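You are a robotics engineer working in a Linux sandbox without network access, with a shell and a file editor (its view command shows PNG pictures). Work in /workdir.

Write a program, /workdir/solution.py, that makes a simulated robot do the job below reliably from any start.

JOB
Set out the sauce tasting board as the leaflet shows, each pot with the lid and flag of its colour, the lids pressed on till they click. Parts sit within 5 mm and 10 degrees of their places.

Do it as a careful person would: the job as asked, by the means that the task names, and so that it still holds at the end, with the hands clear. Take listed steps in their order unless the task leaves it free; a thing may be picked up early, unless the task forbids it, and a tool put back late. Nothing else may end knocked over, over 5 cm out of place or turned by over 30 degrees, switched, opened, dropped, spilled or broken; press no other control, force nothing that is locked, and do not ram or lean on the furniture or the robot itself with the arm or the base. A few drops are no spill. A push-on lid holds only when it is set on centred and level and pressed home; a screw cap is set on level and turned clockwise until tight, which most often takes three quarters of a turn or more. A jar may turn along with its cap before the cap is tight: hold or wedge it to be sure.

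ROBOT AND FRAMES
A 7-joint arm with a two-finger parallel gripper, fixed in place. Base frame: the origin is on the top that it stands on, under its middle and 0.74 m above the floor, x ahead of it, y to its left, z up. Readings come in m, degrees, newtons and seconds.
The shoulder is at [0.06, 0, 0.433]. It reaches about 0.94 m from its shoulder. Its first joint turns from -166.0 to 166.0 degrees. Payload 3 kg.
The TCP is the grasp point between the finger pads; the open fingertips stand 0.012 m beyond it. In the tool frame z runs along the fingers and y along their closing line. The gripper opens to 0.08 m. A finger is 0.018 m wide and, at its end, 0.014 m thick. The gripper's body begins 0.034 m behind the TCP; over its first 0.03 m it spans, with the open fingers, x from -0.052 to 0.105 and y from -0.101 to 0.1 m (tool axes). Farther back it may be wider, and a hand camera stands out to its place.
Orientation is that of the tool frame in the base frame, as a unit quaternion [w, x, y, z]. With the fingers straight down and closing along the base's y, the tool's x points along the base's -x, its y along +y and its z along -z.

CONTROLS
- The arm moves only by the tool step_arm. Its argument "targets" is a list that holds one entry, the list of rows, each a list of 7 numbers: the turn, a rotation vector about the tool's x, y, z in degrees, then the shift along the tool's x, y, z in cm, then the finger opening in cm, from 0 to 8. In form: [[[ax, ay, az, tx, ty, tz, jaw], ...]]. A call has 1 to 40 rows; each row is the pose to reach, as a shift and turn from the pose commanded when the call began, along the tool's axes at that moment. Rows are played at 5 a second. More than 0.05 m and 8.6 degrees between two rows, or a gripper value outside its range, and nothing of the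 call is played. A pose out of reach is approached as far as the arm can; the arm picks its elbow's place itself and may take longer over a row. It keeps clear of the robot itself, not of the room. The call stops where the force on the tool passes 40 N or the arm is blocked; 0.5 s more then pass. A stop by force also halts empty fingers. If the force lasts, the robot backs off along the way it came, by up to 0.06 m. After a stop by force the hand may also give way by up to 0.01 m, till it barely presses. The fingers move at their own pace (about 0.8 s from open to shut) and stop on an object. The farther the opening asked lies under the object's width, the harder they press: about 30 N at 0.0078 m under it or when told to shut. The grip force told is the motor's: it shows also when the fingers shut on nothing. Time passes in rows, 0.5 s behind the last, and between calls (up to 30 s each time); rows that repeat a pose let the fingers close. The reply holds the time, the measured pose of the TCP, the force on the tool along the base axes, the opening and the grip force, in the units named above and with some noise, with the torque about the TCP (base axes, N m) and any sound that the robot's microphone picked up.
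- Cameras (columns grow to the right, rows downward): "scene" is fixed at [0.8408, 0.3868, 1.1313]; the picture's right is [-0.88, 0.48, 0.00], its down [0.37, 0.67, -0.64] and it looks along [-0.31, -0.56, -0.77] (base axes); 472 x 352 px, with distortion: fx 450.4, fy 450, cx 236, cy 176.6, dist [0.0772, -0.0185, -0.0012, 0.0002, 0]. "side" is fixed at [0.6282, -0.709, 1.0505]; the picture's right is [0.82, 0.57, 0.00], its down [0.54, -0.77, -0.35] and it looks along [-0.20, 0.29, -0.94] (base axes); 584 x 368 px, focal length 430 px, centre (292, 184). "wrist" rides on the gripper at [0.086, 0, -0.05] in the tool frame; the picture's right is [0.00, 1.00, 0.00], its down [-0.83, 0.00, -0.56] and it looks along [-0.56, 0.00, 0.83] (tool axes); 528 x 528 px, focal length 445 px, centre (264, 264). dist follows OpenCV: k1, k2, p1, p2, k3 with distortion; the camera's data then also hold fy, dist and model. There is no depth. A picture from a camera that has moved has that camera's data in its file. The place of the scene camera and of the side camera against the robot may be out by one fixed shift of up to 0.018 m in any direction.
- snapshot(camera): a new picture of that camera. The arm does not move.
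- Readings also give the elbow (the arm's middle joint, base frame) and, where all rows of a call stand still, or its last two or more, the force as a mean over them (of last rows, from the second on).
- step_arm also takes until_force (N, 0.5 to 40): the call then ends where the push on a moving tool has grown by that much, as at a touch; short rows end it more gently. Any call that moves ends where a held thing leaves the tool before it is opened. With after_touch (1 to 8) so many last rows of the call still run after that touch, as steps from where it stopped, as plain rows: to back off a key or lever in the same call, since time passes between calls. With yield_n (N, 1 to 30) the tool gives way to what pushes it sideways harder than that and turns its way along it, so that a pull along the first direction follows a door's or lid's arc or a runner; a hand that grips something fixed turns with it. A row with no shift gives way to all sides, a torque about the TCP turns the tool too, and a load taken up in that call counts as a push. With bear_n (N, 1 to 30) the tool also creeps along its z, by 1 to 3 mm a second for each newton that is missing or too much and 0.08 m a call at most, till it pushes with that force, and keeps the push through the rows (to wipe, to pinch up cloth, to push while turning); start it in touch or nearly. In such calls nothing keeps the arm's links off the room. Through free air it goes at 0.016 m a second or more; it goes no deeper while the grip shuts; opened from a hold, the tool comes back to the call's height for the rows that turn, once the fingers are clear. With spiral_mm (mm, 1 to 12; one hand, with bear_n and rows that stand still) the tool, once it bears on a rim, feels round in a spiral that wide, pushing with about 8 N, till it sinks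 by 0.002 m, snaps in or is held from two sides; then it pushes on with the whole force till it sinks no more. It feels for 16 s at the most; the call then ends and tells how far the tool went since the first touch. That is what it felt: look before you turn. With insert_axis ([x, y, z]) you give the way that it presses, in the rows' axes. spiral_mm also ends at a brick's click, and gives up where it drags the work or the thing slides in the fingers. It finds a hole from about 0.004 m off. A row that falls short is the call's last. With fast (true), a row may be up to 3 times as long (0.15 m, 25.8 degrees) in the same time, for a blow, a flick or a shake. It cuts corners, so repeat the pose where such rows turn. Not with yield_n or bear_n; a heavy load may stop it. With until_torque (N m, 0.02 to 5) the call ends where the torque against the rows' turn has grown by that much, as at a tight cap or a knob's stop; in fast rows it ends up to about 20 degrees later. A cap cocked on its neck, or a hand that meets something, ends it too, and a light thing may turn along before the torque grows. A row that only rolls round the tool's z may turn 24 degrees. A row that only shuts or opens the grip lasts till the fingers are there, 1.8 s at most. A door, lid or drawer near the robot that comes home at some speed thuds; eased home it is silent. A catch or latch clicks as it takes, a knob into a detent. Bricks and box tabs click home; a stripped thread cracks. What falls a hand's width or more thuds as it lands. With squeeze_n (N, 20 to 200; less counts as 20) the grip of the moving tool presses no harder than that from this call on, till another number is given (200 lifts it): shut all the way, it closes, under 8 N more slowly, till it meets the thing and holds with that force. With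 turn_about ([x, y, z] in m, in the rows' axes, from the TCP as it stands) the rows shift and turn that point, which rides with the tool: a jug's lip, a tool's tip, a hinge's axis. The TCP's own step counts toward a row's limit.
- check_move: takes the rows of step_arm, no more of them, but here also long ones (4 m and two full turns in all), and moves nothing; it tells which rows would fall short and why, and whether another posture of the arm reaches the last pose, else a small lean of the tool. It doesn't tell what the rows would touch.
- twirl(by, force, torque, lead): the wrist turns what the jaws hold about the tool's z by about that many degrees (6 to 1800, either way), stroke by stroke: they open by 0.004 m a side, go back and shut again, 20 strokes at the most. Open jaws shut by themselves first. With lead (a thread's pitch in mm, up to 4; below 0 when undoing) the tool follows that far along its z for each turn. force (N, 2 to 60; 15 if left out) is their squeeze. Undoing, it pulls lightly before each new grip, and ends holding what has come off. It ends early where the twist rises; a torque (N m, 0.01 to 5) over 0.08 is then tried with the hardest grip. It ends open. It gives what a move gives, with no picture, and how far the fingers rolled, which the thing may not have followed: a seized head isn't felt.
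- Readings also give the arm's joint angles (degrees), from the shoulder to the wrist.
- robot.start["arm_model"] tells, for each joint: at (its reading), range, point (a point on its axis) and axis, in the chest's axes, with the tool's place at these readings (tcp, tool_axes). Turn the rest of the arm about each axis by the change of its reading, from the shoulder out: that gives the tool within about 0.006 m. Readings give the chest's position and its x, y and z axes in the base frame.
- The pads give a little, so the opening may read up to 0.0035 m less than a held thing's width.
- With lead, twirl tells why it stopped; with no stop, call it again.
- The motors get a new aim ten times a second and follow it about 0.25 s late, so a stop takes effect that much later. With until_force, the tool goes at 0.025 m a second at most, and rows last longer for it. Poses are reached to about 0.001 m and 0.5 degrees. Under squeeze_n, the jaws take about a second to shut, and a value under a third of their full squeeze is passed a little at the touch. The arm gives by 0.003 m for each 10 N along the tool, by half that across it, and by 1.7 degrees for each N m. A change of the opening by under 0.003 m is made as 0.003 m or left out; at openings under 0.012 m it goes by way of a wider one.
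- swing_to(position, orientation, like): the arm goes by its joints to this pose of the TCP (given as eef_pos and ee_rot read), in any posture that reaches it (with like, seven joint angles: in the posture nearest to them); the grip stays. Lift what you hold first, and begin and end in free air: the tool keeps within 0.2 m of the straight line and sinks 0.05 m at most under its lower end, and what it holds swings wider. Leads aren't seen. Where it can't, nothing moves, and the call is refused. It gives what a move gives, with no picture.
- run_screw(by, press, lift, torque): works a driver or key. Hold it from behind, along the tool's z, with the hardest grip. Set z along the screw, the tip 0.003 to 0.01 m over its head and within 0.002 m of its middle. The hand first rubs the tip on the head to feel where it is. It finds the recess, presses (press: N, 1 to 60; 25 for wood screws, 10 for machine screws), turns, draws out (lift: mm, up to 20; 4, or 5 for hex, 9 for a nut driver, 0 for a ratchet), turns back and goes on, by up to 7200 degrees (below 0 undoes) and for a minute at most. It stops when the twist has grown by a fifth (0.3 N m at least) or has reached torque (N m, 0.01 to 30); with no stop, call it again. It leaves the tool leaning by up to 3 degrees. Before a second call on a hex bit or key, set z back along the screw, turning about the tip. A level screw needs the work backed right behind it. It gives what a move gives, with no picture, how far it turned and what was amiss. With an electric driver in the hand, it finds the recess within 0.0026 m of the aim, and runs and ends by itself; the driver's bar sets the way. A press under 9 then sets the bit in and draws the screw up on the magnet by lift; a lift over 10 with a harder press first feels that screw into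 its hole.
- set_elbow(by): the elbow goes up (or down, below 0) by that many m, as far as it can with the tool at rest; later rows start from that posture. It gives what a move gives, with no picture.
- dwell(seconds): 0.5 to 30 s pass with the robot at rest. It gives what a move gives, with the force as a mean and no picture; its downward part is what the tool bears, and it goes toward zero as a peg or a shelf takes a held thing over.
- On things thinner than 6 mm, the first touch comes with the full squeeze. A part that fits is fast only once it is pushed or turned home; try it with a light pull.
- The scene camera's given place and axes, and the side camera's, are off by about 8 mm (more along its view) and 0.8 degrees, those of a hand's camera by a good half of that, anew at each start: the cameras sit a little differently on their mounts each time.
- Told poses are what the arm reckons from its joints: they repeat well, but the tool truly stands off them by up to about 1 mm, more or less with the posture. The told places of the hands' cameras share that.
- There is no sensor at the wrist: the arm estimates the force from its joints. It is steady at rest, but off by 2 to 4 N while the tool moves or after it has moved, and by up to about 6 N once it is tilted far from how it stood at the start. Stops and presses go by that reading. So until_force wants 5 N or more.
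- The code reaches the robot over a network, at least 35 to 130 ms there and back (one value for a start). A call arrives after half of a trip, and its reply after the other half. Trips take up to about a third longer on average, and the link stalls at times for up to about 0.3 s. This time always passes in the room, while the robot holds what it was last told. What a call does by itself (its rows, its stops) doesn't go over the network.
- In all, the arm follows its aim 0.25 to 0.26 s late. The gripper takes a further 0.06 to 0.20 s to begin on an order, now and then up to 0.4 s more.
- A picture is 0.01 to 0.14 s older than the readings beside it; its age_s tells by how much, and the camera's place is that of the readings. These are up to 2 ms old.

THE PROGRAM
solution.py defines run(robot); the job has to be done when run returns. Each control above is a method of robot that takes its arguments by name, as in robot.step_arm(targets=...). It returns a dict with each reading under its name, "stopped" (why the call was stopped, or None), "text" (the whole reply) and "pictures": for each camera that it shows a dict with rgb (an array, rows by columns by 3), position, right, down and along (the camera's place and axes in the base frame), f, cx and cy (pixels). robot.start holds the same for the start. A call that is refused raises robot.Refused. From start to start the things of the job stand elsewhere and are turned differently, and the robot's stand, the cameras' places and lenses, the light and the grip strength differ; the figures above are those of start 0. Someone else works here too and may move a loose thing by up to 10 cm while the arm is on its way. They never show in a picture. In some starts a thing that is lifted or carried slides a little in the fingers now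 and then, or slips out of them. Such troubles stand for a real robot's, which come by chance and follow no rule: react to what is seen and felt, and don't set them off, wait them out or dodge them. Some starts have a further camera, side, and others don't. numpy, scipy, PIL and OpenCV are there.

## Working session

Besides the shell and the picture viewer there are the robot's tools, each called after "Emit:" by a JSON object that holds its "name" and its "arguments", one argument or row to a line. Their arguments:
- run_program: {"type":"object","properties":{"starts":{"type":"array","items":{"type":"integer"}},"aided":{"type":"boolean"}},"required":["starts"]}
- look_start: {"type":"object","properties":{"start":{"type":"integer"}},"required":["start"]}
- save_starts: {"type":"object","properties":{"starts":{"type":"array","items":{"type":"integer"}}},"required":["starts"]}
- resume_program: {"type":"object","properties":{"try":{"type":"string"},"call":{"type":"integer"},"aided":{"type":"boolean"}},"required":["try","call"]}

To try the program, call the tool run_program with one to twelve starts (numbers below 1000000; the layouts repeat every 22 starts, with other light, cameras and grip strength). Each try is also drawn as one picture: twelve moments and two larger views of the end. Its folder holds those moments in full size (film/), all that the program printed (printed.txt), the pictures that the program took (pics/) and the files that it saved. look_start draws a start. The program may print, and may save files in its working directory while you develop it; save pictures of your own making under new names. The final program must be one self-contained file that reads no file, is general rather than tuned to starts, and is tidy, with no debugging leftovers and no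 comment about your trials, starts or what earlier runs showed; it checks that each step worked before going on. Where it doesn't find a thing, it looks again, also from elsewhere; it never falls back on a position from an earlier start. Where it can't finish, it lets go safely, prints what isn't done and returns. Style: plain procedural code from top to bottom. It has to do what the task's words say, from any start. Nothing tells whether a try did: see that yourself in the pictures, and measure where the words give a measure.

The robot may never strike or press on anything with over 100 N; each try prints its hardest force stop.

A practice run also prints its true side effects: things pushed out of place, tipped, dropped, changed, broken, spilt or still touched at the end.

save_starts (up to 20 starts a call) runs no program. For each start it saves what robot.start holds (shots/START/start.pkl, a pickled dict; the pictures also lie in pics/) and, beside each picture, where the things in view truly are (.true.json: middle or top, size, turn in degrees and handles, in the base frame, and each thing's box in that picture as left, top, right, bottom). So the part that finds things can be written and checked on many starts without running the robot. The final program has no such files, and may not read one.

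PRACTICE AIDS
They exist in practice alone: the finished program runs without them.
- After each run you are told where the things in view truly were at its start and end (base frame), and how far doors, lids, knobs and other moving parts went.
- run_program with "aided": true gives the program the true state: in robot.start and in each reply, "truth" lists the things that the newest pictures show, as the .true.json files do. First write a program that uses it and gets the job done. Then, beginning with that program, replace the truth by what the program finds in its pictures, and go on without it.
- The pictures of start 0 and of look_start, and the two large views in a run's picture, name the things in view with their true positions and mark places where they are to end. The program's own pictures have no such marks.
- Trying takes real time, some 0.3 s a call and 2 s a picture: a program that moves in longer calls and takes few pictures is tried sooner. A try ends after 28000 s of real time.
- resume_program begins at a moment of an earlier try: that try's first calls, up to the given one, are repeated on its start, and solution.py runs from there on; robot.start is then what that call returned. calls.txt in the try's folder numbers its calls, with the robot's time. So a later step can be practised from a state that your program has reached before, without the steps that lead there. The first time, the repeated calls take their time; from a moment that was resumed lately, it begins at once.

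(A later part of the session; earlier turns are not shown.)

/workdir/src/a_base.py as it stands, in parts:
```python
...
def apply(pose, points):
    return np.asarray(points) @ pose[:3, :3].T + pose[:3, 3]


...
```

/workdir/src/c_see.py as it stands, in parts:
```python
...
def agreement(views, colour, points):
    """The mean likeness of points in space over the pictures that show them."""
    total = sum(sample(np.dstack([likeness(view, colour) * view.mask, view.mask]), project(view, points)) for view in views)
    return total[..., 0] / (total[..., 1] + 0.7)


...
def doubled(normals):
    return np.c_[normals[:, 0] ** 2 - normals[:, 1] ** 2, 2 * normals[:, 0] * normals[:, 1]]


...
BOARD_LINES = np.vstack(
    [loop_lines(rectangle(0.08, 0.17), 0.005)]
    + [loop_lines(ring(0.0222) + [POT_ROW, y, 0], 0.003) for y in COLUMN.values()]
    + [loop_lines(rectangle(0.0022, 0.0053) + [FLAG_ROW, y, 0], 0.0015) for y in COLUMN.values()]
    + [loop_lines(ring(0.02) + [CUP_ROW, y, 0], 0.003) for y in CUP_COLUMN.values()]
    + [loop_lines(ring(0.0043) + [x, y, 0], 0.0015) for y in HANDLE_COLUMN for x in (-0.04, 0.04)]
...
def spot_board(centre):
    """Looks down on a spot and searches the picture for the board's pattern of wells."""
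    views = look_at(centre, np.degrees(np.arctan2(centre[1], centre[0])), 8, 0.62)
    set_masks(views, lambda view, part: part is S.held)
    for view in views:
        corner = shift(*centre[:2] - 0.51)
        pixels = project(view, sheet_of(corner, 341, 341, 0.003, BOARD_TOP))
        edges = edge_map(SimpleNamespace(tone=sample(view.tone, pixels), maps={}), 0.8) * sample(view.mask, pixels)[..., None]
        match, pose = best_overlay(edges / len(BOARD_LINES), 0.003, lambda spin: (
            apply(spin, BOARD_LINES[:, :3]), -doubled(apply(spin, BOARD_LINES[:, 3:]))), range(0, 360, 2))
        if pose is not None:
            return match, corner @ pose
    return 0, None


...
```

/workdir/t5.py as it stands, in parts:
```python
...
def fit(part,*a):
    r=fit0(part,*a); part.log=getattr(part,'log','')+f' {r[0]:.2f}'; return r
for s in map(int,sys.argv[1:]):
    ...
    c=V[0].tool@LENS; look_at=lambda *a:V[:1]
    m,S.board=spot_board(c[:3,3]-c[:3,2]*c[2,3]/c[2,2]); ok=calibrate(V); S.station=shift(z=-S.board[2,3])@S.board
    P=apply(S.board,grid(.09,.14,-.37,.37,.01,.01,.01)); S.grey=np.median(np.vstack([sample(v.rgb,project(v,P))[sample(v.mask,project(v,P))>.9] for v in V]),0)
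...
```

```bash
cd /workdir && pkill -INT -f t5.py; sleep 2; pkill -f t5.py; cat o1.txt o2.txt | cut -c1-250 | head -40; sed -i "s/r=fit0(part,\*a); part.log/t=time.time(); r=fit0(part,*a); os.environ.get('V') and print(part.colour,part.kind,len(a[1]),heart(part.kind,a[1][0])*1000,round(r[0],2),round(time.time()-t,1)); part.log/" t5.py; V=1 timeout 60 python3 -u t5.py 0
```

```text
7 0.19 False [ 371.5  -407.56    0.  ] leaf [-258.   -0.  -15.] -0.0 2.2s 153.3s
   MISSING yellow pot  -0.20 -1.00 -1.00 -0.26
   BAD orange pot [-41.01 303.09  -4.76] 165 21  -0.13 0.02 -0.03 -0.00 -0.33 -1.00 -0.33
   MISSING red pot  -0.08 -0.02 -0.33 -0.13 -0.15 -0.28 -0.33
   BAD green pot [  2.95 -12.49  -7.6 ] 23 0  0.02 -0.09 -0.33 -0.23 -1.00 -1.00 -0.33
   MISSING yellow lid  -0.45 -1.00 -1.00 -0.55
   MISSING orange lid  -0.42 -0.62 -0.28 -0.20 -0.47 -1.00 -0.62
   MISSING red lid  -0.62 -0.25 -0.62 -0.28 -0.62 -0.31 -0.62
   MISSING green lid  -0.28 -0.35 -0.55 -0.41 -1.00 -1.00 -0.62
   MISSING yellow flag  -0.50 -1.00 -1.00 -0.50 -0.24 -1.00 -1.00 -0.38
   MISSING orange flag  -0.50 -0.50 -0.50 -0.52 -0.50 -1.00 -0.50 -0.27 -0.13 -0.17 -0.50 -1.00 -0.50 -0.50
   MISSING red flag  -0.50 -0.50 -0.50 -0.49 -0.50 -0.26 -0.50 -0.30 -0.35 -0.50 -0.14 -0.50 -0.26 -0.50
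   MISSING green flag  -0.50 -0.50 -0.50 -0.50 -1.00 -1.00 -0.50 -0.10 -0.20 -0.50 -1.00 -1.00 -0.44 -1.00
   MISSING green cup  -0.32 -0.28 -0.50 -0.25 -1.00 -1.00 -0.50
   MISSING orange cup  -0.50 -0.28 -0.28 -0.19 -0.50 -1.00 -0.50
   MISSING black handle  -1.00 -1.00 -0.42 -1.00 -1.00 -0.31 -1.00 -1.00 -1.00 -0.13 -1.00 -1.00 -0.02 -1.00
   MISSING black handle  -1.00 -1.00 -0.42 -1.00 -1.00 -0.31 -1.00 -1.00 -1.00 -0.13 -1.00 -1.00 -0.02 -1.00
   
8 0.21 False [450.69 273.72   0.  ] leaf [-258.    0.  -15.] -0.0 2.0s 157.1s
   BAD yellow pot [-6.08 -0.45 -0.43] 15 0  0.19 0.05 -1.00 -0.33 -0.33
   BAD orange pot [-4.69  5.01 -5.58] 15 0  0.07 -0.33 -1.00 -0.33 -0.33 -0.16 -1.00
   BAD red pot [-312.38  -12.49   29.69] 70 0  0.01 -1.00 0.03 -1.00 -1.00 -1.00 -1.00
   MISSING green pot  -0.33 -0.05 -0.33 -0.33 -1.00 -1.00 -0.10
   MISSING yellow lid  -0.62 -0.33 -1.00 -0.53 -0.62
   MISSING orange lid  -0.25 -0.62 -1.00 -0.62 -0.62 -0.33 -1.00
   MISSING red lid  -0.62 -1.00 -0.30 -1.00 -1.00 -1.00 -1.00
   MISSING green lid  -0.30 -0.42 -0.62 -0.62 -1.00 -1.00 -0.36
   MISSING yellow flag  -0.50 -0.50 -1.00 -0.29 -0.50 -0.09 -1.00 -0.50 -0.50
   MISSING orange flag  -0.50 -0.50 -1.00 -0.50 -0.50 -0.50 -1.00 -0.16 -1.00 -0.50 -0.50 -0.22 -1.00 -1.00
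   MISSING red flag  -0.50 -1.00 -0.50 -1.00 -1.00 -1.00 -1.00 -0.38 -1.00 -1.00 -1.00 -1.00 -1.00 -1.00
   MISSING green flag  -0.50 -0.50 -0.42 -0.50 -1.00 -1.00 -0.50 -0.34 -0.50 -0.13 -0.29 -1.00 -1.00 -0.18
   MISSING green cup  -0.50 -0.23 -0.27 -0.50 -1.00 -1.00 -0.30
   MISSING orange cup  -0.12 -0.50 -1.00 -0.50 -0.24 -0.22 -1.00
   MISSING black handle  -0.42 -0.42 -0.42 -0.42 -0.42 -0.42 -0.42 -0.32 -0.31 -0.24 -0.18 -0.42 -0.42 -0.42
   MISSING black handle  -0.42 -0.42 -0.42 -0.42 -0.42 -0.42 -0.42 -0.32 -0.31 -0.24 -0.18 -0.42 -0.42 -0.42
   
9 0.19 False [ 210.6  -447.62    0.  ] leaf [-258.    0.  -15.] -0.0 2.0s 176.5s
   BAD yellow pot [ 1.16 -3.99 -8.85] 3 0  0.29
   BAD orange pot [-0.39 -2.83 -9.71] 0 0  0.04 0.16 0.31
   BAD red pot [-395.37  203.04   18.24] 111 0  -0.33 0.17 -0.33 0.05 -0.33 -0.33 -0.33
yellow flag 1 [  82.31 -393.31   68.  ] -0.5 0.2
yellow flag 1 [  61.09 -260.37    2.  ] -0.5 0.0
yellow flag 1 [  87.79 -293.34   56.  ] -0.5 0.1
orange flag 1 [  89.88 -273.45   50.  ] -0.5 0.1
orange flag 1 [ 477.47 -268.94    2.  ] -0.5 0.1
orange flag 1 [  88.85 -378.92   68.  ] -0.4 0.1
orange flag 1 [  63.18 -240.48    2.  ] -0.5 0.0
orange flag 1 [ 447.14 -461.82   62.  ] -0.5 0.1
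orange flag 1 [  49.84 -319.51    2.  ] -0.5 0.1
orange flag 1 [ 108.72 -285.48  104.  ] -0.5 0.0
red flag 1 [ 518.31 -358.7    38.  ] -0.5 0.1
red flag 1 [  87.   -253.03   50.  ] -0.5 0.0
red flag 1 [ 448.16 -260.83   68.  ] -0.5 0.1
red flag 1 [  90.41 -364.     68.  ] -0.5 0.1
red flag 1 [  60.82 -215.09    2.  ] -0.5 0.0
red flag 1 [ 105.32 -270.04  104.  ] -0.5 0.0
red flag 1 [  52.47 -390.18    8.  ] -0.5 0.1
green flag 1 [ 347.45 -597.14   44.  ] -0.5 0.1
green flag 1 [ 439.02 -395.61   92.  ] -0.48 0.1
green flag 1 [  88.56 -238.12   56.  ] -0.5 0.0
green flag 1 [  92.51 -344.11   62.  ] -0.39 0.1
green flag 1 [  62.39 -200.17    2.  ] -0.5 0.0
green flag 1 [  66.63 -542.49  104.  ] -1 0.0
green flag 1 [  33.86 -232.37    2.  ] -1 0.0
black handle 1 [  27.31 -151.24    2.  ] -1 0.0
black handle 1 [  55.07 -269.79    2.  ] -0.42 0.1
black handle 1 [  86.22 -308.26   62.  ] -0.42 0.1
black handle 1 [ 105.59 -315.32  104.  ] -0.42 0.1
black handle 1 [  60.88 -597.19   86.  ] -0.42 0.1
black handle 1 [ 239.58 -284.15   56.  ] -0.42 0.1
black handle 1 [  33.66 -569.19   44.  ] -1 0.0
black handle 1 [  27.31 -151.24    2.  ] -1 0.0
black handle 1 [  55.07 -269.79    2.  ] -0.42 0.1
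black handle 1 [  86.22 -308.26   62.  ] -0.42 0.1
black handle 1 [ 105.59 -315.32  104.  ] -0.42 0.1
black handle 1 [  60.88 -597.19   86.  ] -0.42 0.1
black handle 1 [ 239.58 -284.15   56.  ] -0.42 0.1
black handle 1 [  33.66 -569.19   44.  ] -1 0.0
yellow lid 128 [  82.31 -393.31   68.  ] -0.62 1.0
yellow lid 128 [  61.09 -260.37    2.  ] -0.59 0.5
yellow lid 128 [  87.79 -293.34   56.  ] -0.62 1.1
orange lid 128 [  89.88 -273.45   50.  ] -0.62 1.0
orange lid 128 [ 477.47 -268.94    2.  ] -0.11 1.0
orange lid 128 [  88.85 -378.92   68.  ] -0.62 1.0
orange lid 128 [  63.18 -240.48    2.  ] -0.62 0.5
orange lid 128 [ 447.14 -461.82   62.  ] -0.29 1.0
orange lid 128 [  49.84 -319.51    2.  ] -0.62 1.0
orange lid 128 [ 108.72 -285.48  104.  ] -0.62 0.8
red lid 128 [ 518.31 -358.7    38.  ] -0.2 0.9
red lid 128 [  87.   -253.03   50.  ] -0.13 0.5
red lid 128 [ 448.16 -260.83   68.  ] -0.3 1.1
red lid 128 [  90.41 -364.     68.  ] -0.62 1.0
red lid 128 [  60.82 -215.09    2.  ] -0.62 0.5
red lid 128 [ 105.32 -270.04  104.  ] -0.62 0.6
red lid 128 [  52.47 -390.18    8.  ] -0.62 1.1
green lid 128 [ 347.45 -597.14   44.  ] -0.1 1.0
green lid 128 [ 439.02 -395.61   92.  ] -0.62 1.0
green lid 128 [  88.56 -238.12   56.  ] -0.29 0.5
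green lid 128 [  92.51 -344.11   62.  ] -0.62 1.0
green lid 128 [  62.39 -200.17    2.  ] -0.62 0.5
green lid 128 [  66.63 -542.49  104.  ] -1 0.0
green lid 128 [  33.86 -232.37    2.  ] -1 0.0
green cup 128 [ 347.45 -597.14   44.  ] -0.5 1.0
green cup 128 [ 439.02 -395.61   92.  ] -0.23 0.9
green cup 128 [  88.56 -238.12   56.  ] -0.04 0.5
green cup 128 [  92.51 -344.11   62.  ] -0.5 1.0
green cup 128 [  62.39 -200.17    2.  ] -0.14 0.5
green cup 128 [  66.63 -542.49  104.  ] -1 0.0
green cup 128 [  33.86 -232.37    2.  ] -1 0.0
orange cup 128 [  89.88 -273.45   50.  ] -0.04 1.0
orange cup 128 [ 477.47 -268.94    2.  ] -0.5 1.0
orange cup 128 [  88.85 -378.92   68.  ] -0.5 0.9
orange cup 128 [  63.18 -240.48    2.  ] 0.09 0.5
orange cup 128 [ 447.14 -461.82   62.  ] -0.26 0.9
orange cup 128 [  49.84 -319.51    2.  ] -0.5 0.9
orange cup 128 [ 108.72 -285.48  104.  ] -0.5 0.7
yellow pot 128 [  82.31 -393.31   68.  ] -0.33 1.6
yellow pot 128 [  61.09 -260.37    2.  ] -1 0.0
yellow pot 128 [  87.79 -293.34   56.  ] -0.14 1.6
orange pot 128 [  89.88 -273.45   50.  ] 0.1 1.3
orange pot 128 [ 477.47 -268.94    2.  ] -0.33 1.4
orange pot 128 [  88.85 -378.92   68.  ] -0.33 1.3
orange pot 128 [ 447.14 -461.82   62.  ] -0.33 1.3
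orange pot 128 [  49.84 -319.51    2.  ] -0.33 1.3
orange pot 128 [ 108.72 -285.48  104.  ] -0.33 1.0
orange pot 128 [  73.96 -568.4   104.  ] -0.33 0.6
red pot 128 [ 518.31 -358.7    38.  ] -0.33 1.3
red pot 128 [ 448.16 -260.83   68.  ] -0.13 1.5
red pot 128 [  90.41 -364.     68.  ] -0.33 1.4
red pot 128 [ 105.32 -270.04  104.  ] -0.17 0.8
red pot 128 [  52.47 -390.18    8.  ] -0.33 1.5
red pot 128 [ 106.41 -546.67   62.  ] -0.33 1.3
red pot 128 [ 120.49 -221.36  104.  ] -0.18 0.7
green pot 128 [ 347.45 -597.14   44.  ] 0.32 1.3
yellow flag 768 [  82.31 -393.31   68.  ] -0.5 3.9
yellow flag 768 [  61.09 -260.37    2.  ] -1 0.0
```

```bash
cd /workdir && python3 - <<'EOF'
s=open('src/c_see.py').read()
s=s.replace("-doubled(apply(spin, BOARD_LINES[:, 3:])))","-doubled(apply(spin, BOARD_LINES[:, 3:])[:, 1::-1]))")
s=s.replace('''over the pictures that show them."""''','''over the pictures that show them, if two or more do."""').replace("return total[..., 0] / (total[..., 1] + 0.7)","return total[..., 0] / (total[..., 1] + 0.7) * (total[..., 1] > 1.5)")
open('src/c_see.py','w').write(s)
EOF
timeout 200 python3 -u t5.py 0 1 2 4 5 6 > o1.txt 2>&1 & timeout 200 python3 -u t5.py 7 8 9 10 11 12 >o2.txt 2>&1; wait; cat o1.txt o2.txt | cut -c1-260 | head -60
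```

```text
0 0.19 False [ 385.62 -329.67    0.  ] leaf [-258.   -0.  -15.] 0.0 2.2s 167.4s
   MISSING yellow pot  -0.33 -1.00 -0.14
   BAD orange pot [-308.49  476.28   30.01] 91 0  0.10 -0.33 -0.33 -0.33 -0.33 -0.33 -0.33
   MISSING red pot  -0.33 -0.13 -0.33 -0.17 -0.33 -0.33 -0.18
   BAD green pot [ 0.94 -0.1  -6.61] 0 0  0.32
   MISSING yellow lid  -0.62 -0.59 -0.62
   MISSING orange lid  -0.62 -0.11 -0.62 -0.62 -0.29 -0.62 -0.62
   MISSING red lid  -0.20 -0.13 -0.30 -0.62 -0.62 -0.62 -0.62
   MISSING green lid  -0.10 -0.62 -0.29 -0.62 -0.62 -1.00 -1.00
   MISSING yellow flag  -0.50 -0.50 -0.50 -0.50 -1.00 -0.28
   MISSING orange flag  -0.50 -0.50 -0.40 -0.50 -0.50 -0.50 -0.50 -0.50 -0.45 -0.03 -0.44 -0.26 -0.50 -0.31
   MISSING red flag  -0.50 -0.50 -0.50 -0.50 -0.50 -0.50 -0.50 -0.16 -0.11 -0.21 -0.26 -0.50 -0.50 -0.50
   BAD green flag [ 3.24 -2.97  0.05] 0 0  -0.50 -0.48 -0.50 -0.39 -0.50 -1.00 -1.00 0.06 -0.49 -1.00 -1.00 -1.00 -0.50 -0.50
   MISSING green cup  -0.50 -0.23 -0.04 -0.50 -0.14 -1.00 -1.00
   BAD orange cup [-147.38  441.58  -27.62] 90 0  -0.04 -0.50 -0.50 0.09 -0.26 -0.50 -0.50
   MISSING black handle  -1.00 -0.42 -0.42 -0.42 -0.42 -0.42 -1.00 -1.00 -1.00 -0.22 -0.42 -0.42 -0.29 -1.00
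   MISSING black handle  -1.00 -0.42 -0.42 -0.42 -0.42 -0.42 -1.00 -1.00 -1.00 -0.22 -0.42 -0.42 -0.29 -1.00
   
7 0.19 False [ 371.5  -407.56    0.  ] leaf [-258.   -0.  -15.] -0.0 2.1s 151.2s
   MISSING yellow pot  -0.20 -1.00 -1.00 -0.26
   BAD orange pot [-41.01 303.09  -4.76] 165 21  -0.13 0.02 -0.03 -0.00 -0.33 -1.00 -0.33
   MISSING red pot  -0.08 -0.02 -0.33 -0.13 -0.15 -0.28 -0.33
   BAD green pot [  2.95 -12.49  -7.6 ] 23 0  0.02 -0.09 -0.33 -0.23 -1.00 -1.00 -0.33
   MISSING yellow lid  -0.45 -1.00 -1.00 -0.55
   MISSING orange lid  -0.42 -0.62 -0.28 -0.20 -0.47 -1.00 -0.62
   MISSING red lid  -0.62 -0.25 -0.62 -0.28 -0.62 -0.31 -0.62
   MISSING green lid  -0.28 -0.35 -0.55 -0.41 -1.00 -1.00 -0.62
   MISSING yellow flag  -0.50 -1.00 -1.00 -0.50 -0.24 -1.00 -1.00 -0.38
   MISSING orange flag  -0.50 -0.50 -0.50 -0.52 -0.50 -1.00 -0.50 -0.27 -0.13 -0.17 -0.50 -1.00 -0.50 -0.50
   MISSING red flag  -0.50 -0.50 -0.50 -0.49 -0.50 -0.26 -0.50 -0.30 -0.35 -0.50 -0.14 -0.50 -0.26 -0.50
   MISSING green flag  -0.50 -0.50 -0.50 -0.50 -1.00 -1.00 -0.50 -0.10 -0.20 -0.50 -1.00 -1.00 -0.44 -1.00
   MISSING green cup  -0.32 -0.28 -0.50 -0.25 -1.00 -1.00 -0.50
   MISSING orange cup  -0.50 -0.28 -0.28 -0.19 -0.50 -1.00 -0.50
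   MISSING black handle  -1.00 -1.00 -0.42 -1.00 -1.00 -0.31 -1.00 -1.00 -1.00 -0.13 -1.00 -1.00 -0.02 -1.00
   MISSING black handle  -1.00 -1.00 -0.42 -1.00 -1.00 -0.31 -1.00 -1.00 -1.00 -0.13 -1.00 -1.00 -0.02 -1.00
     File "<stdin>", line 3
    s=s.replace('''over the pictures that show them."""''','''over the pictures that show them, if two or more do."""').replace("return total[..., 0] / (total[..., 1] + 0.7)","return total[..., 0] / (total[..., 1] + 0.7) * (total[..., 1] > 1.5)")
                                                           ^
SyntaxError: unterminated triple-quoted string literal (detected at line 4)
```

```bash
cd /workdir && sed -i 's/-doubled(apply(spin, BOARD_LINES\[:, 3:\])))/-doubled(apply(spin, BOARD_LINES[:, 3:])[:, 1::-1]))/; s/over the pictures that show them\./over the pictures that show them, if two or more do./; s/return total\[..., 0\] \/ (total\[..., 1\] + 0.7)/return total[..., 0] \/ (total[..., 1] + 0.7) * (total[..., 1] > 1.5)/' src/c_see.py && grep -n "1::-1\|> 1.5)" src/c_see.py && sed -i 's/ok=calibrate(V);/ok=calibrate(V); assert ok,m;/' t5.py
timeout 200 python3 -u t5.py 0 1 2 4 5 6 > o1.txt 2>&1 & timeout 200 python3 -u t5.py 7 8 9 10 11 12 >o2.txt 2>&1; wait; cat o1.txt o2.txt | cut -c1-260 | head -40
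```

```text
80:    return total[..., 0] / (total[..., 1] + 0.7) * (total[..., 1] > 1.5)
216:            apply(spin, BOARD_LINES[:, :3]), -doubled(apply(spin, BOARD_LINES[:, 3:])[:, 1::-1])), range(0, 360, 2))
0 0.75 True [ 275.67 -359.64   -0.38] leaf [-144.  -48.   -0.] 5.0 2.5s 22.6s
   BAD green pot [ 2.77 -0.69 -3.21] 8 0  0.36
   MISSING green cup  -0.50 -1.00 -0.50 -0.14 -0.44
   BAD orange cup [-106.14  387.81   39.9 ] 110 0  -1.00 -0.50 -0.15 0.04 -0.13 -0.17 -0.50
   yP .35 oP -1.00 .37 rP -1.00 .21 yL .34 oL .31 rL .31 gL -.02 .30 yF -.50 -.50 .26 oF -.50 -.51 -.50 .28 rF -.50 -.50 .26 gF -.50 -.50 -.50 .25 bH .33 bH .37
1 0.83 True [ 274.6  -360.49   -0.07] leaf [-160.  -12.    0.] -7.0 2.4s 24.6s
   BAD red pot [-7.41  1.47  2.99] 34 20  0.28
   MISSING orange cup  -1.00 -0.50 -0.21 -0.04 -0.13 -0.50 -0.50
   yP .12 -.33 -.33 -.27 oP -1.00 .48 gP .34 yL .35 oL .32 rL -.26 .32 gL -.06 .30 yF -.50 .26 oF -.50 -.50 -.50 .28 rF -.50 -.50 .30 gF -.50 -.50 -.50 .26 gC -.50 .24 bH -.42 .36 bH -.42 .37
2 0.80 True [ 275.37 -359.74   -0.14] leaf [-132.  -12.    0.] -1.0 2.3s 16.4s
   BAD yellow pot [ 4.3   0.6  -1.56] 5 0  0.31
   BAD red pot [-8.4  -1.15  4.52] 38 24  0.20
   BAD orange cup [ 0.51 -0.27 -3.57] 0 0  -0.50 0.23
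   oP .47 gP -1.00 .32 yL .34 oL .32 rL -.17 .33 gL .30 yF -.50 -.50 .24 oF -.50 -.50 -.50 -.50 .26 rF -.50 -.50 .27 gF -.50 -.50 -.50 .25 gC -1.00 -.50 .24 bH .37 bH .35
4 0.77 True [ 324.88 -359.31   -0.54] leaf [-168.  -40.    0.] -3.0 2.4s 24.4s
   BAD red pot [ 2.04 -0.49 -1.46] 22 21  0.16 -0.33
   BAD orange cup [-0.65  0.27 -2.51] 85 86  -1.00 0.08 -0.31 0.15 -0.27 -0.50 -0.10
   yP .33 oP -1.00 .39 gP .18 -.25 yL .34 oL .30 rL -.62 .33 gL .28 yF -.50 -.50 .23 oF -.50 -.50 -.50 -.50 .25 rF -.60 -.50 .26 gF -.50 -.50 -.50 .22 gC -.16 .23 bH -.42 .35 bH -.42 .35
5 0.72 True [ 275.09 -360.35   -0.62] leaf [-148.   -0.    0.] 7.0 2.5s 17.2s
   BAD green pot [ 1.7  -0.47 -4.05] 0 0  0.35
   yP .31 oP -1.00 .32 rP -1.00 .34 yL .35 oL .33 rL .30 gL -.23 .30 yF -.50 -.50 .27 oF -.50 -.50 -.50 .27 rF -.50 -.50 .25 gF -.50 -.50 -.50 .26 gC -.50 -1.00 .25 oC -1.00 .35 bH -.42 -.42 .38 bH -.42 -.42 .36
6 0.79 True [ 274.47 -359.8     0.19] leaf [-168.  -36.    0.] -4.0 2.3s 20.7s
   BAD yellow pot [-6.38  0.94  0.04] 33 19  0.28
   BAD red pot [-9.12 -0.08  4.59] 38 24  0.25
   MISSING orange cup  -1.00 -0.50 -0.19 -0.50 -0.02 -0.29 -0.10
   oP -1.00 .35 gP .34 yL .34 oL .31 rL .34 gL -.02 .32 yF -.50 -.50 .27 oF -.50 -.50 -.50 .27 rF -.50 -.50 .29 gF -.50 -.50 -.50 .27 gC -.50 -1.00 .28 bH .34 bH .38
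7 0.80 True [ 274.27 -360.18   -0.26] leaf [-152.  -12.    0.] -8.0 2.5s 25.9s
   MISSING yellow pot  -0.33 -0.33 -0.33
   BAD orange pot [-5.22  3.28 -1.68] 33 21  0.23
   BAD red pot [-35.51 763.92  31.58] 141 0  -1.00 -0.33 -0.33 0.03 -0.05 -0.33 -1.00
   BAD green cup [-2.47 -1.39  2.34] 84 86  -1.00 -0.50 0.15 -0.50 -0.50
   gP -1.00 .36 yL .34 oL .32 rL .27 gL .31 yF -.50 -.50 .26 oF -.50 -.50 -.50 .26 rF -.50 -.50 .27 gF -.50 -.50 -.50 .25 oC -.13 .30 bH .34 bH .36
8 0.84 True [410.02 325.03  -0.59] leaf [-148.    0.    0.] -3.0 2.5s 23.1s
   yP .38 oP -1.00 .37 rP .40 gP .34 yL .34 oL .32 rL -.14 .33 gL -.05 .31 yF -.50 -.50 .25 oF -.50 -.50 -.50 .27 rF -.50 -.50 .29 gF -.50 -.50 -.50 -.50 .25 gC -.50 -1.00 .26 oC -1.00 -.50 .13 -.15 -.50 -.03 -.50 bH .34 bH -.42 .36
9 0.79 True [ 274.95 -360.41    0.1 ] leaf [-148.  -44.    0.] -2.0 2.4s 27.6s
   BAD green pot [-2.58  3.66 -3.52] 35 25  -1.00 0.19 -0.10 -0.33 -0.33
   MISSING orange cup  -1.00 -0.50 -0.50 -0.04 -0.50 -0.30 -0.34
   yP .37 oP -1.00 .41 rP -1.00 .39 yL .34 oL .32 rL .30 gL .30 yF -.50 -.50 .26 oF -.50 -.50 -.50 .27 rF -.50 -.50 .29 gF -.50 -.50 -.50 .25 gC -1.00 -.50 .18 -.32 -.50 -.50 bH .35 bH .37
10 0.80 True [ 274.73 -359.67   -0.33] leaf [-172.  -44.   -0.] -5.0 2.3s 17.6s
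   BAD green pot [-204.56  557.     72.34] 72 81  0.12 0.13 -0.27
```

```bash
cd /workdir && ls && wc -l src/*.py && cat src/a_base.py
```

```text
ba.py
ba2.py
cal.pkl
close.pkl
dv.py
ex2.py
ex3.py
ex4.py
exlib.py
mont.py
o1.txt
o2.txt
off.py
pics
poses0.pkl
poses1.pkl
runs
sheet.py
shots
solution.py
src
src_old
start0
t1.py
t2.py
t3.py
t4.py
t5.py
t6.py
t7.py
t8.py
t_ik.py
tr.py
v
  192 src/a_base.py
  183 src/b_motion.py
  267 src/c_see.py
  157 src/d_parts.py
  799 total
"""Sets out the sauce tasting board in the leaflet's order: pots, lids, flags, cups, handles.

Lengths are in metres, angles in degrees, poses are 4x4 matrices in the base frame.
The board's frame lies on the table under its middle, x towards its labelled front, y along it.
A part's frame lies in the middle of its foot, z towards its top.
"""
from types import SimpleNamespace

import cv2
import numpy as np
from numpy.linalg import inv, norm
from scipy import ndimage
from scipy.optimize import least_squares
from scipy.spatial.transform import Rotation

S = SimpleNamespace()


# ---------------------------------------------------------------- geometry

def shift(x=0.0, y=0.0, z=0.0):
    pose = np.eye(4)
    pose[:3, 3] = x, y, z
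    return pose


def turn(x=0.0, y=0.0, z=0.0):
    pose = np.eye(4)
    pose[:3, :3] = cv2.Rodrigues(np.radians([float(x), float(y), float(z)]))[0]
    return pose


def nudge(six):
    """A small motion given as three millimetres and three degrees."""
    return shift(*np.asarray(six[:3]) / 1000) @ turn(*six[3:6])


def apply(pose, points):
    return np.asarray(points) @ pose[:3, :3].T + pose[:3, 3]


def rotvec(pose):
    return Rotation.from_matrix(pose[..., :3, :3]).as_rotvec(degrees=True)


def unit(vectors):
    return vectors / (norm(vectors, axis=-1, keepdims=True) + 1e-12)


def angle_between(a, b):
    return np.degrees(np.arccos(np.clip(unit(a) @ unit(b), -1, 1)))


def blend(a, b, share):
    step = inv(a) @ b
    return a @ shift(*step[:3, 3] * share) @ turn(*rotvec(step) * share)


def ring(radius, z=0.0, count=60):
    a = np.arange(count) * 2 * np.pi / count
    return np.c_[radius * np.cos(a), radius * np.sin(a), np.full(count, z)]


def cone(low_radius, high_radius, low, high):
    return np.vstack([ring(low_radius, low), ring(high_radius, high)])


def grid(x0, x1, y0, y1, z0, z1, step=9.0):
    """Points that fill a box; by default only its corners."""
    axes = [np.linspace(a, b, int(np.ceil((b - a) / step)) + 1) for a, b in ((x0, x1), (y0, y1), (z0, z1))]
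    return np.stack(np.meshgrid(*axes, indexing="ij"), -1).reshape(-1, 3)


def first_item(pair):
    return pair[0]


def tilt(pose):
    return angle_between(pose[:3, 2], UP)


def stood_up(pose):
    """The pose's orientation, turned the shortest way until its z points up."""
    axis = unit(np.cross(pose[:3, 2], UP))
    return turn(*axis * tilt(pose)) @ shift(*-pose[:3, 3]) @ pose


UP = np.array([0.0, 0.0, 1.0])
DOWN = turn(y=180)
LENS = shift(0.086, 0, -0.05) @ turn(y=-34.25) @ turn(z=90)


# ---------------------------------------------------------------- the kit

MAT_TOP, WELL_FLOOR, BOARD_TOP, POT_RIM, LID_SEAT, LID_TOP = 0.010, 0.022, 0.036, 0.064, 0.056, 0.068
POT_ROW, FLAG_ROW, CUP_ROW = 0.042, -0.006, -0.048
COLUMN = {"yellow": -0.108, "orange": -0.036, "red": 0.036, "green": 0.108}
CUP_COLUMN = {"green": -0.072, "orange": 0.072}
HANDLE_COLUMN = (-0.156, 0.156)

MAT = (-0.105, 0.215, -0.38, 0.38)
FLAG_RACK = (0.152, 0.178, -0.125, 0.125, -1, 0.032)
HANDLE_RACK = (-0.089, 0.015, 0.225, 0.335, -1, 0.024)
TRAY = (-0.157, -0.031, 0.41, 0.611, -1, 0.016)
TRAY_FOOD = (-0.145, -0.045, 0.43, 0.61, -1, 0.045)

BAR = shift(z=0.064) @ turn(y=90)
ROUND = ("pot", "lid", "cup")
BODIES = {"pot": [cone(0.02, 0.0255, 0, 0.042), ring(0.02305, 0.0335)],
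          "lid": [np.vstack([cone(0.0283, 0.029, 0, 0.0105), ring(0.0282, 0.0116)])],
          "cup": [cone(0.0185, 0.023, 0, 0.06)],
          "flag": [grid(-0.0019, 0.0019, -0.0177, 0.0177, 0.055, 0.08), grid(-0.0019, 0.0019, -0.0047, 0.0047, 0, 0.055)],
          "handle": [apply(BAR, np.vstack([cone(0.0068, 0.0068, -0.0505, 0.0505), cone(0.0055, 0.0055, -0.0518, 0.0518)])),
                     *(cone(0.0038, 0.0038, 0, 0.057) + [x, 0, 0] for x in (-0.04, 0.04))]}
TOP_RINGS = {"pot": [ring(0.0255, 0.042), ring(0.0243, 0.042)], "lid": [ring(0.029, 0.0105)], "cup": [ring(0.021, 0.06)]}
FOOT_RINGS = {"pot": [ring(0.02)], "lid": [ring(0.0283)], "cup": [ring(0.0185)]}
STICKS = cone(0.02, 0.022, 0.06, 0.091)
HEART = {"pot": 0.028, "lid": 0.007, "cup": 0.04, "flag": 0.064, "handle": 0.064}
FILLING = {kind: np.vstack([(1 - share) * body + share * np.roll(body, len(body) // 2 + 1, 0)
                            for body in bodies + [STICKS] * (kind == "cup") for share in (0, 0.2, 0.4)])
           for kind, bodies in BODIES.items()}


def kit():
    """The parts in the leaflet's order, each with its place on the board."""
    places = [("pot", colour, shift(POT_ROW, y, WELL_FLOOR)) for colour, y in COLUMN.items()]
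    places += [("lid", colour, shift(POT_ROW, y, LID_SEAT)) for colour, y in COLUMN.items()]
    places += [("flag", colour, shift(FLAG_ROW, y, WELL_FLOOR)) for colour, y in COLUMN.items()]
    places += [("cup", colour, shift(CUP_ROW, y, WELL_FLOOR)) for colour, y in CUP_COLUMN.items()]
    places += [("handle", "black", shift(0, y, WELL_FLOOR)) for y in HANDLE_COLUMN]
    return [SimpleNamespace(kind=kind, colour=colour, place=place, pose=None, last_seen=None, pressed=False)
            for kind, colour, place in places]


def partner(part, kind):
    return next(other for other in S.parts if other.kind == kind and other.colour == part.colour)


def heart(kind, pose):
    """The middle of a part's coloured bulk."""
    return apply(pose, UP * HEART[kind])


# ---------------------------------------------------------------- arm model

def forward(joints):
    """Tool poses, joint places and joint axes for rows of joint angles."""
    model, chest = S.robot.start["arm_model"], np.array(S.robot.start["chest position"])
    poses = np.tile(np.eye(4), (len(joints), 1, 1))
    places, axes = [], []
    for j in range(7):
        axis, place = unit(np.array(model["axis"][j])), chest + model["point"][j]
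        places.append(poses[:, :3, :3] @ place + poses[:, :3, 3])
        axes.append(poses[:, :3, :3] @ axis)
        cross = np.cross(np.eye(3), axis)
        a = np.radians(joints[:, j] - model["at"][j])[:, None, None]
        step = np.tile(np.eye(4), (len(joints), 1, 1))
        step[:, :3, :3] += np.sin(a) * cross + (1 - np.cos(a)) * (cross @ cross)
        step[:, :3, 3] = place - step[:, :3, :3] @ place
        poses = poses @ step
    home = shift(*chest + model["tcp"])
    home[:3, :3] = Rotation.from_matrix(np.array(model["tool_axes"]).T).as_matrix()
    return poses @ home, np.stack(places, 1), np.stack(axes, 1)


def postures(goals):
    """Elbow-up joint angles for tool poses, and the strain of each (inf: out of reach)."""
    goals = np.array(goals)
    low, high = np.array(S.robot.start["arm_model"]["range"]).T
    easy_low, easy_high = low + [25, 30, 100, 36, 40, 20, 22], high - [25, 8, 100, 7, 40, 20, 22]
    habit = np.array([0, 0, 0.01, 0, 0.002, 0, 0])
    bearing = np.degrees(np.arctan2(goals[:, 1, 3], goals[:, 0, 3] - 0.06))
    heading = np.degrees(np.arctan2(-goals[:, 1, 0] - goals[:, 0, 1], goals[:, 1, 1] - goals[:, 0, 0]))
    joints = np.tile([0.0, 25, 0, 120, 0, 35, 0], (len(goals), 1))
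    joints[:, 0], joints[:, 6] = bearing, (bearing - heading + 225) % 360 - 225
    for weight in np.r_[np.geomspace(10, 1500, 26), [1500] * 8]:
        poses, places, axes = forward(joints)
        miss = np.c_[goals[:, :3, 3] - poses[:, :3, 3],
                     0.2 * np.radians(rotvec(goals[:, :3, :3] @ poses[:, :3, :3].transpose(0, 2, 1)))]
        slope = np.radians(weight) * np.concatenate([np.cross(axes, poses[:, None, :3, 3] - places), 0.2 * axes], 2)
        beyond = joints - np.clip(joints, easy_low, easy_high)
        stiff = np.where(beyond > 0, 1 / (high - easy_high), np.where(beyond < 0, 1 / 18, 0))
        damping = 2e-4 + 2e-4 * weight ** 2 * norm(miss, axis=1, keepdims=True)
        normal = slope @ slope.transpose(0, 2, 1) + (stiff ** 2 + habit ** 2 + damping)[:, :, None] * np.eye(7)
        pull = (slope @ miss[:, :, None])[:, :, 0] * weight - stiff ** 2 * beyond - habit ** 2 * joints
        step = np.linalg.solve(normal, pull[:, :, None])[:, :, 0]
        joints = joints + step / np.maximum(1, np.abs(step).max(1, keepdims=True) / 25)
    strain = ((stiff * beyond) ** 2 + (habit * joints) ** 2).sum(1)
    good = (norm(miss, axis=1) < 0.001) & (joints > low + 1).all(1) & (joints < high - 1).all(1)
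    return joints, np.where(good, strain, np.inf)
```

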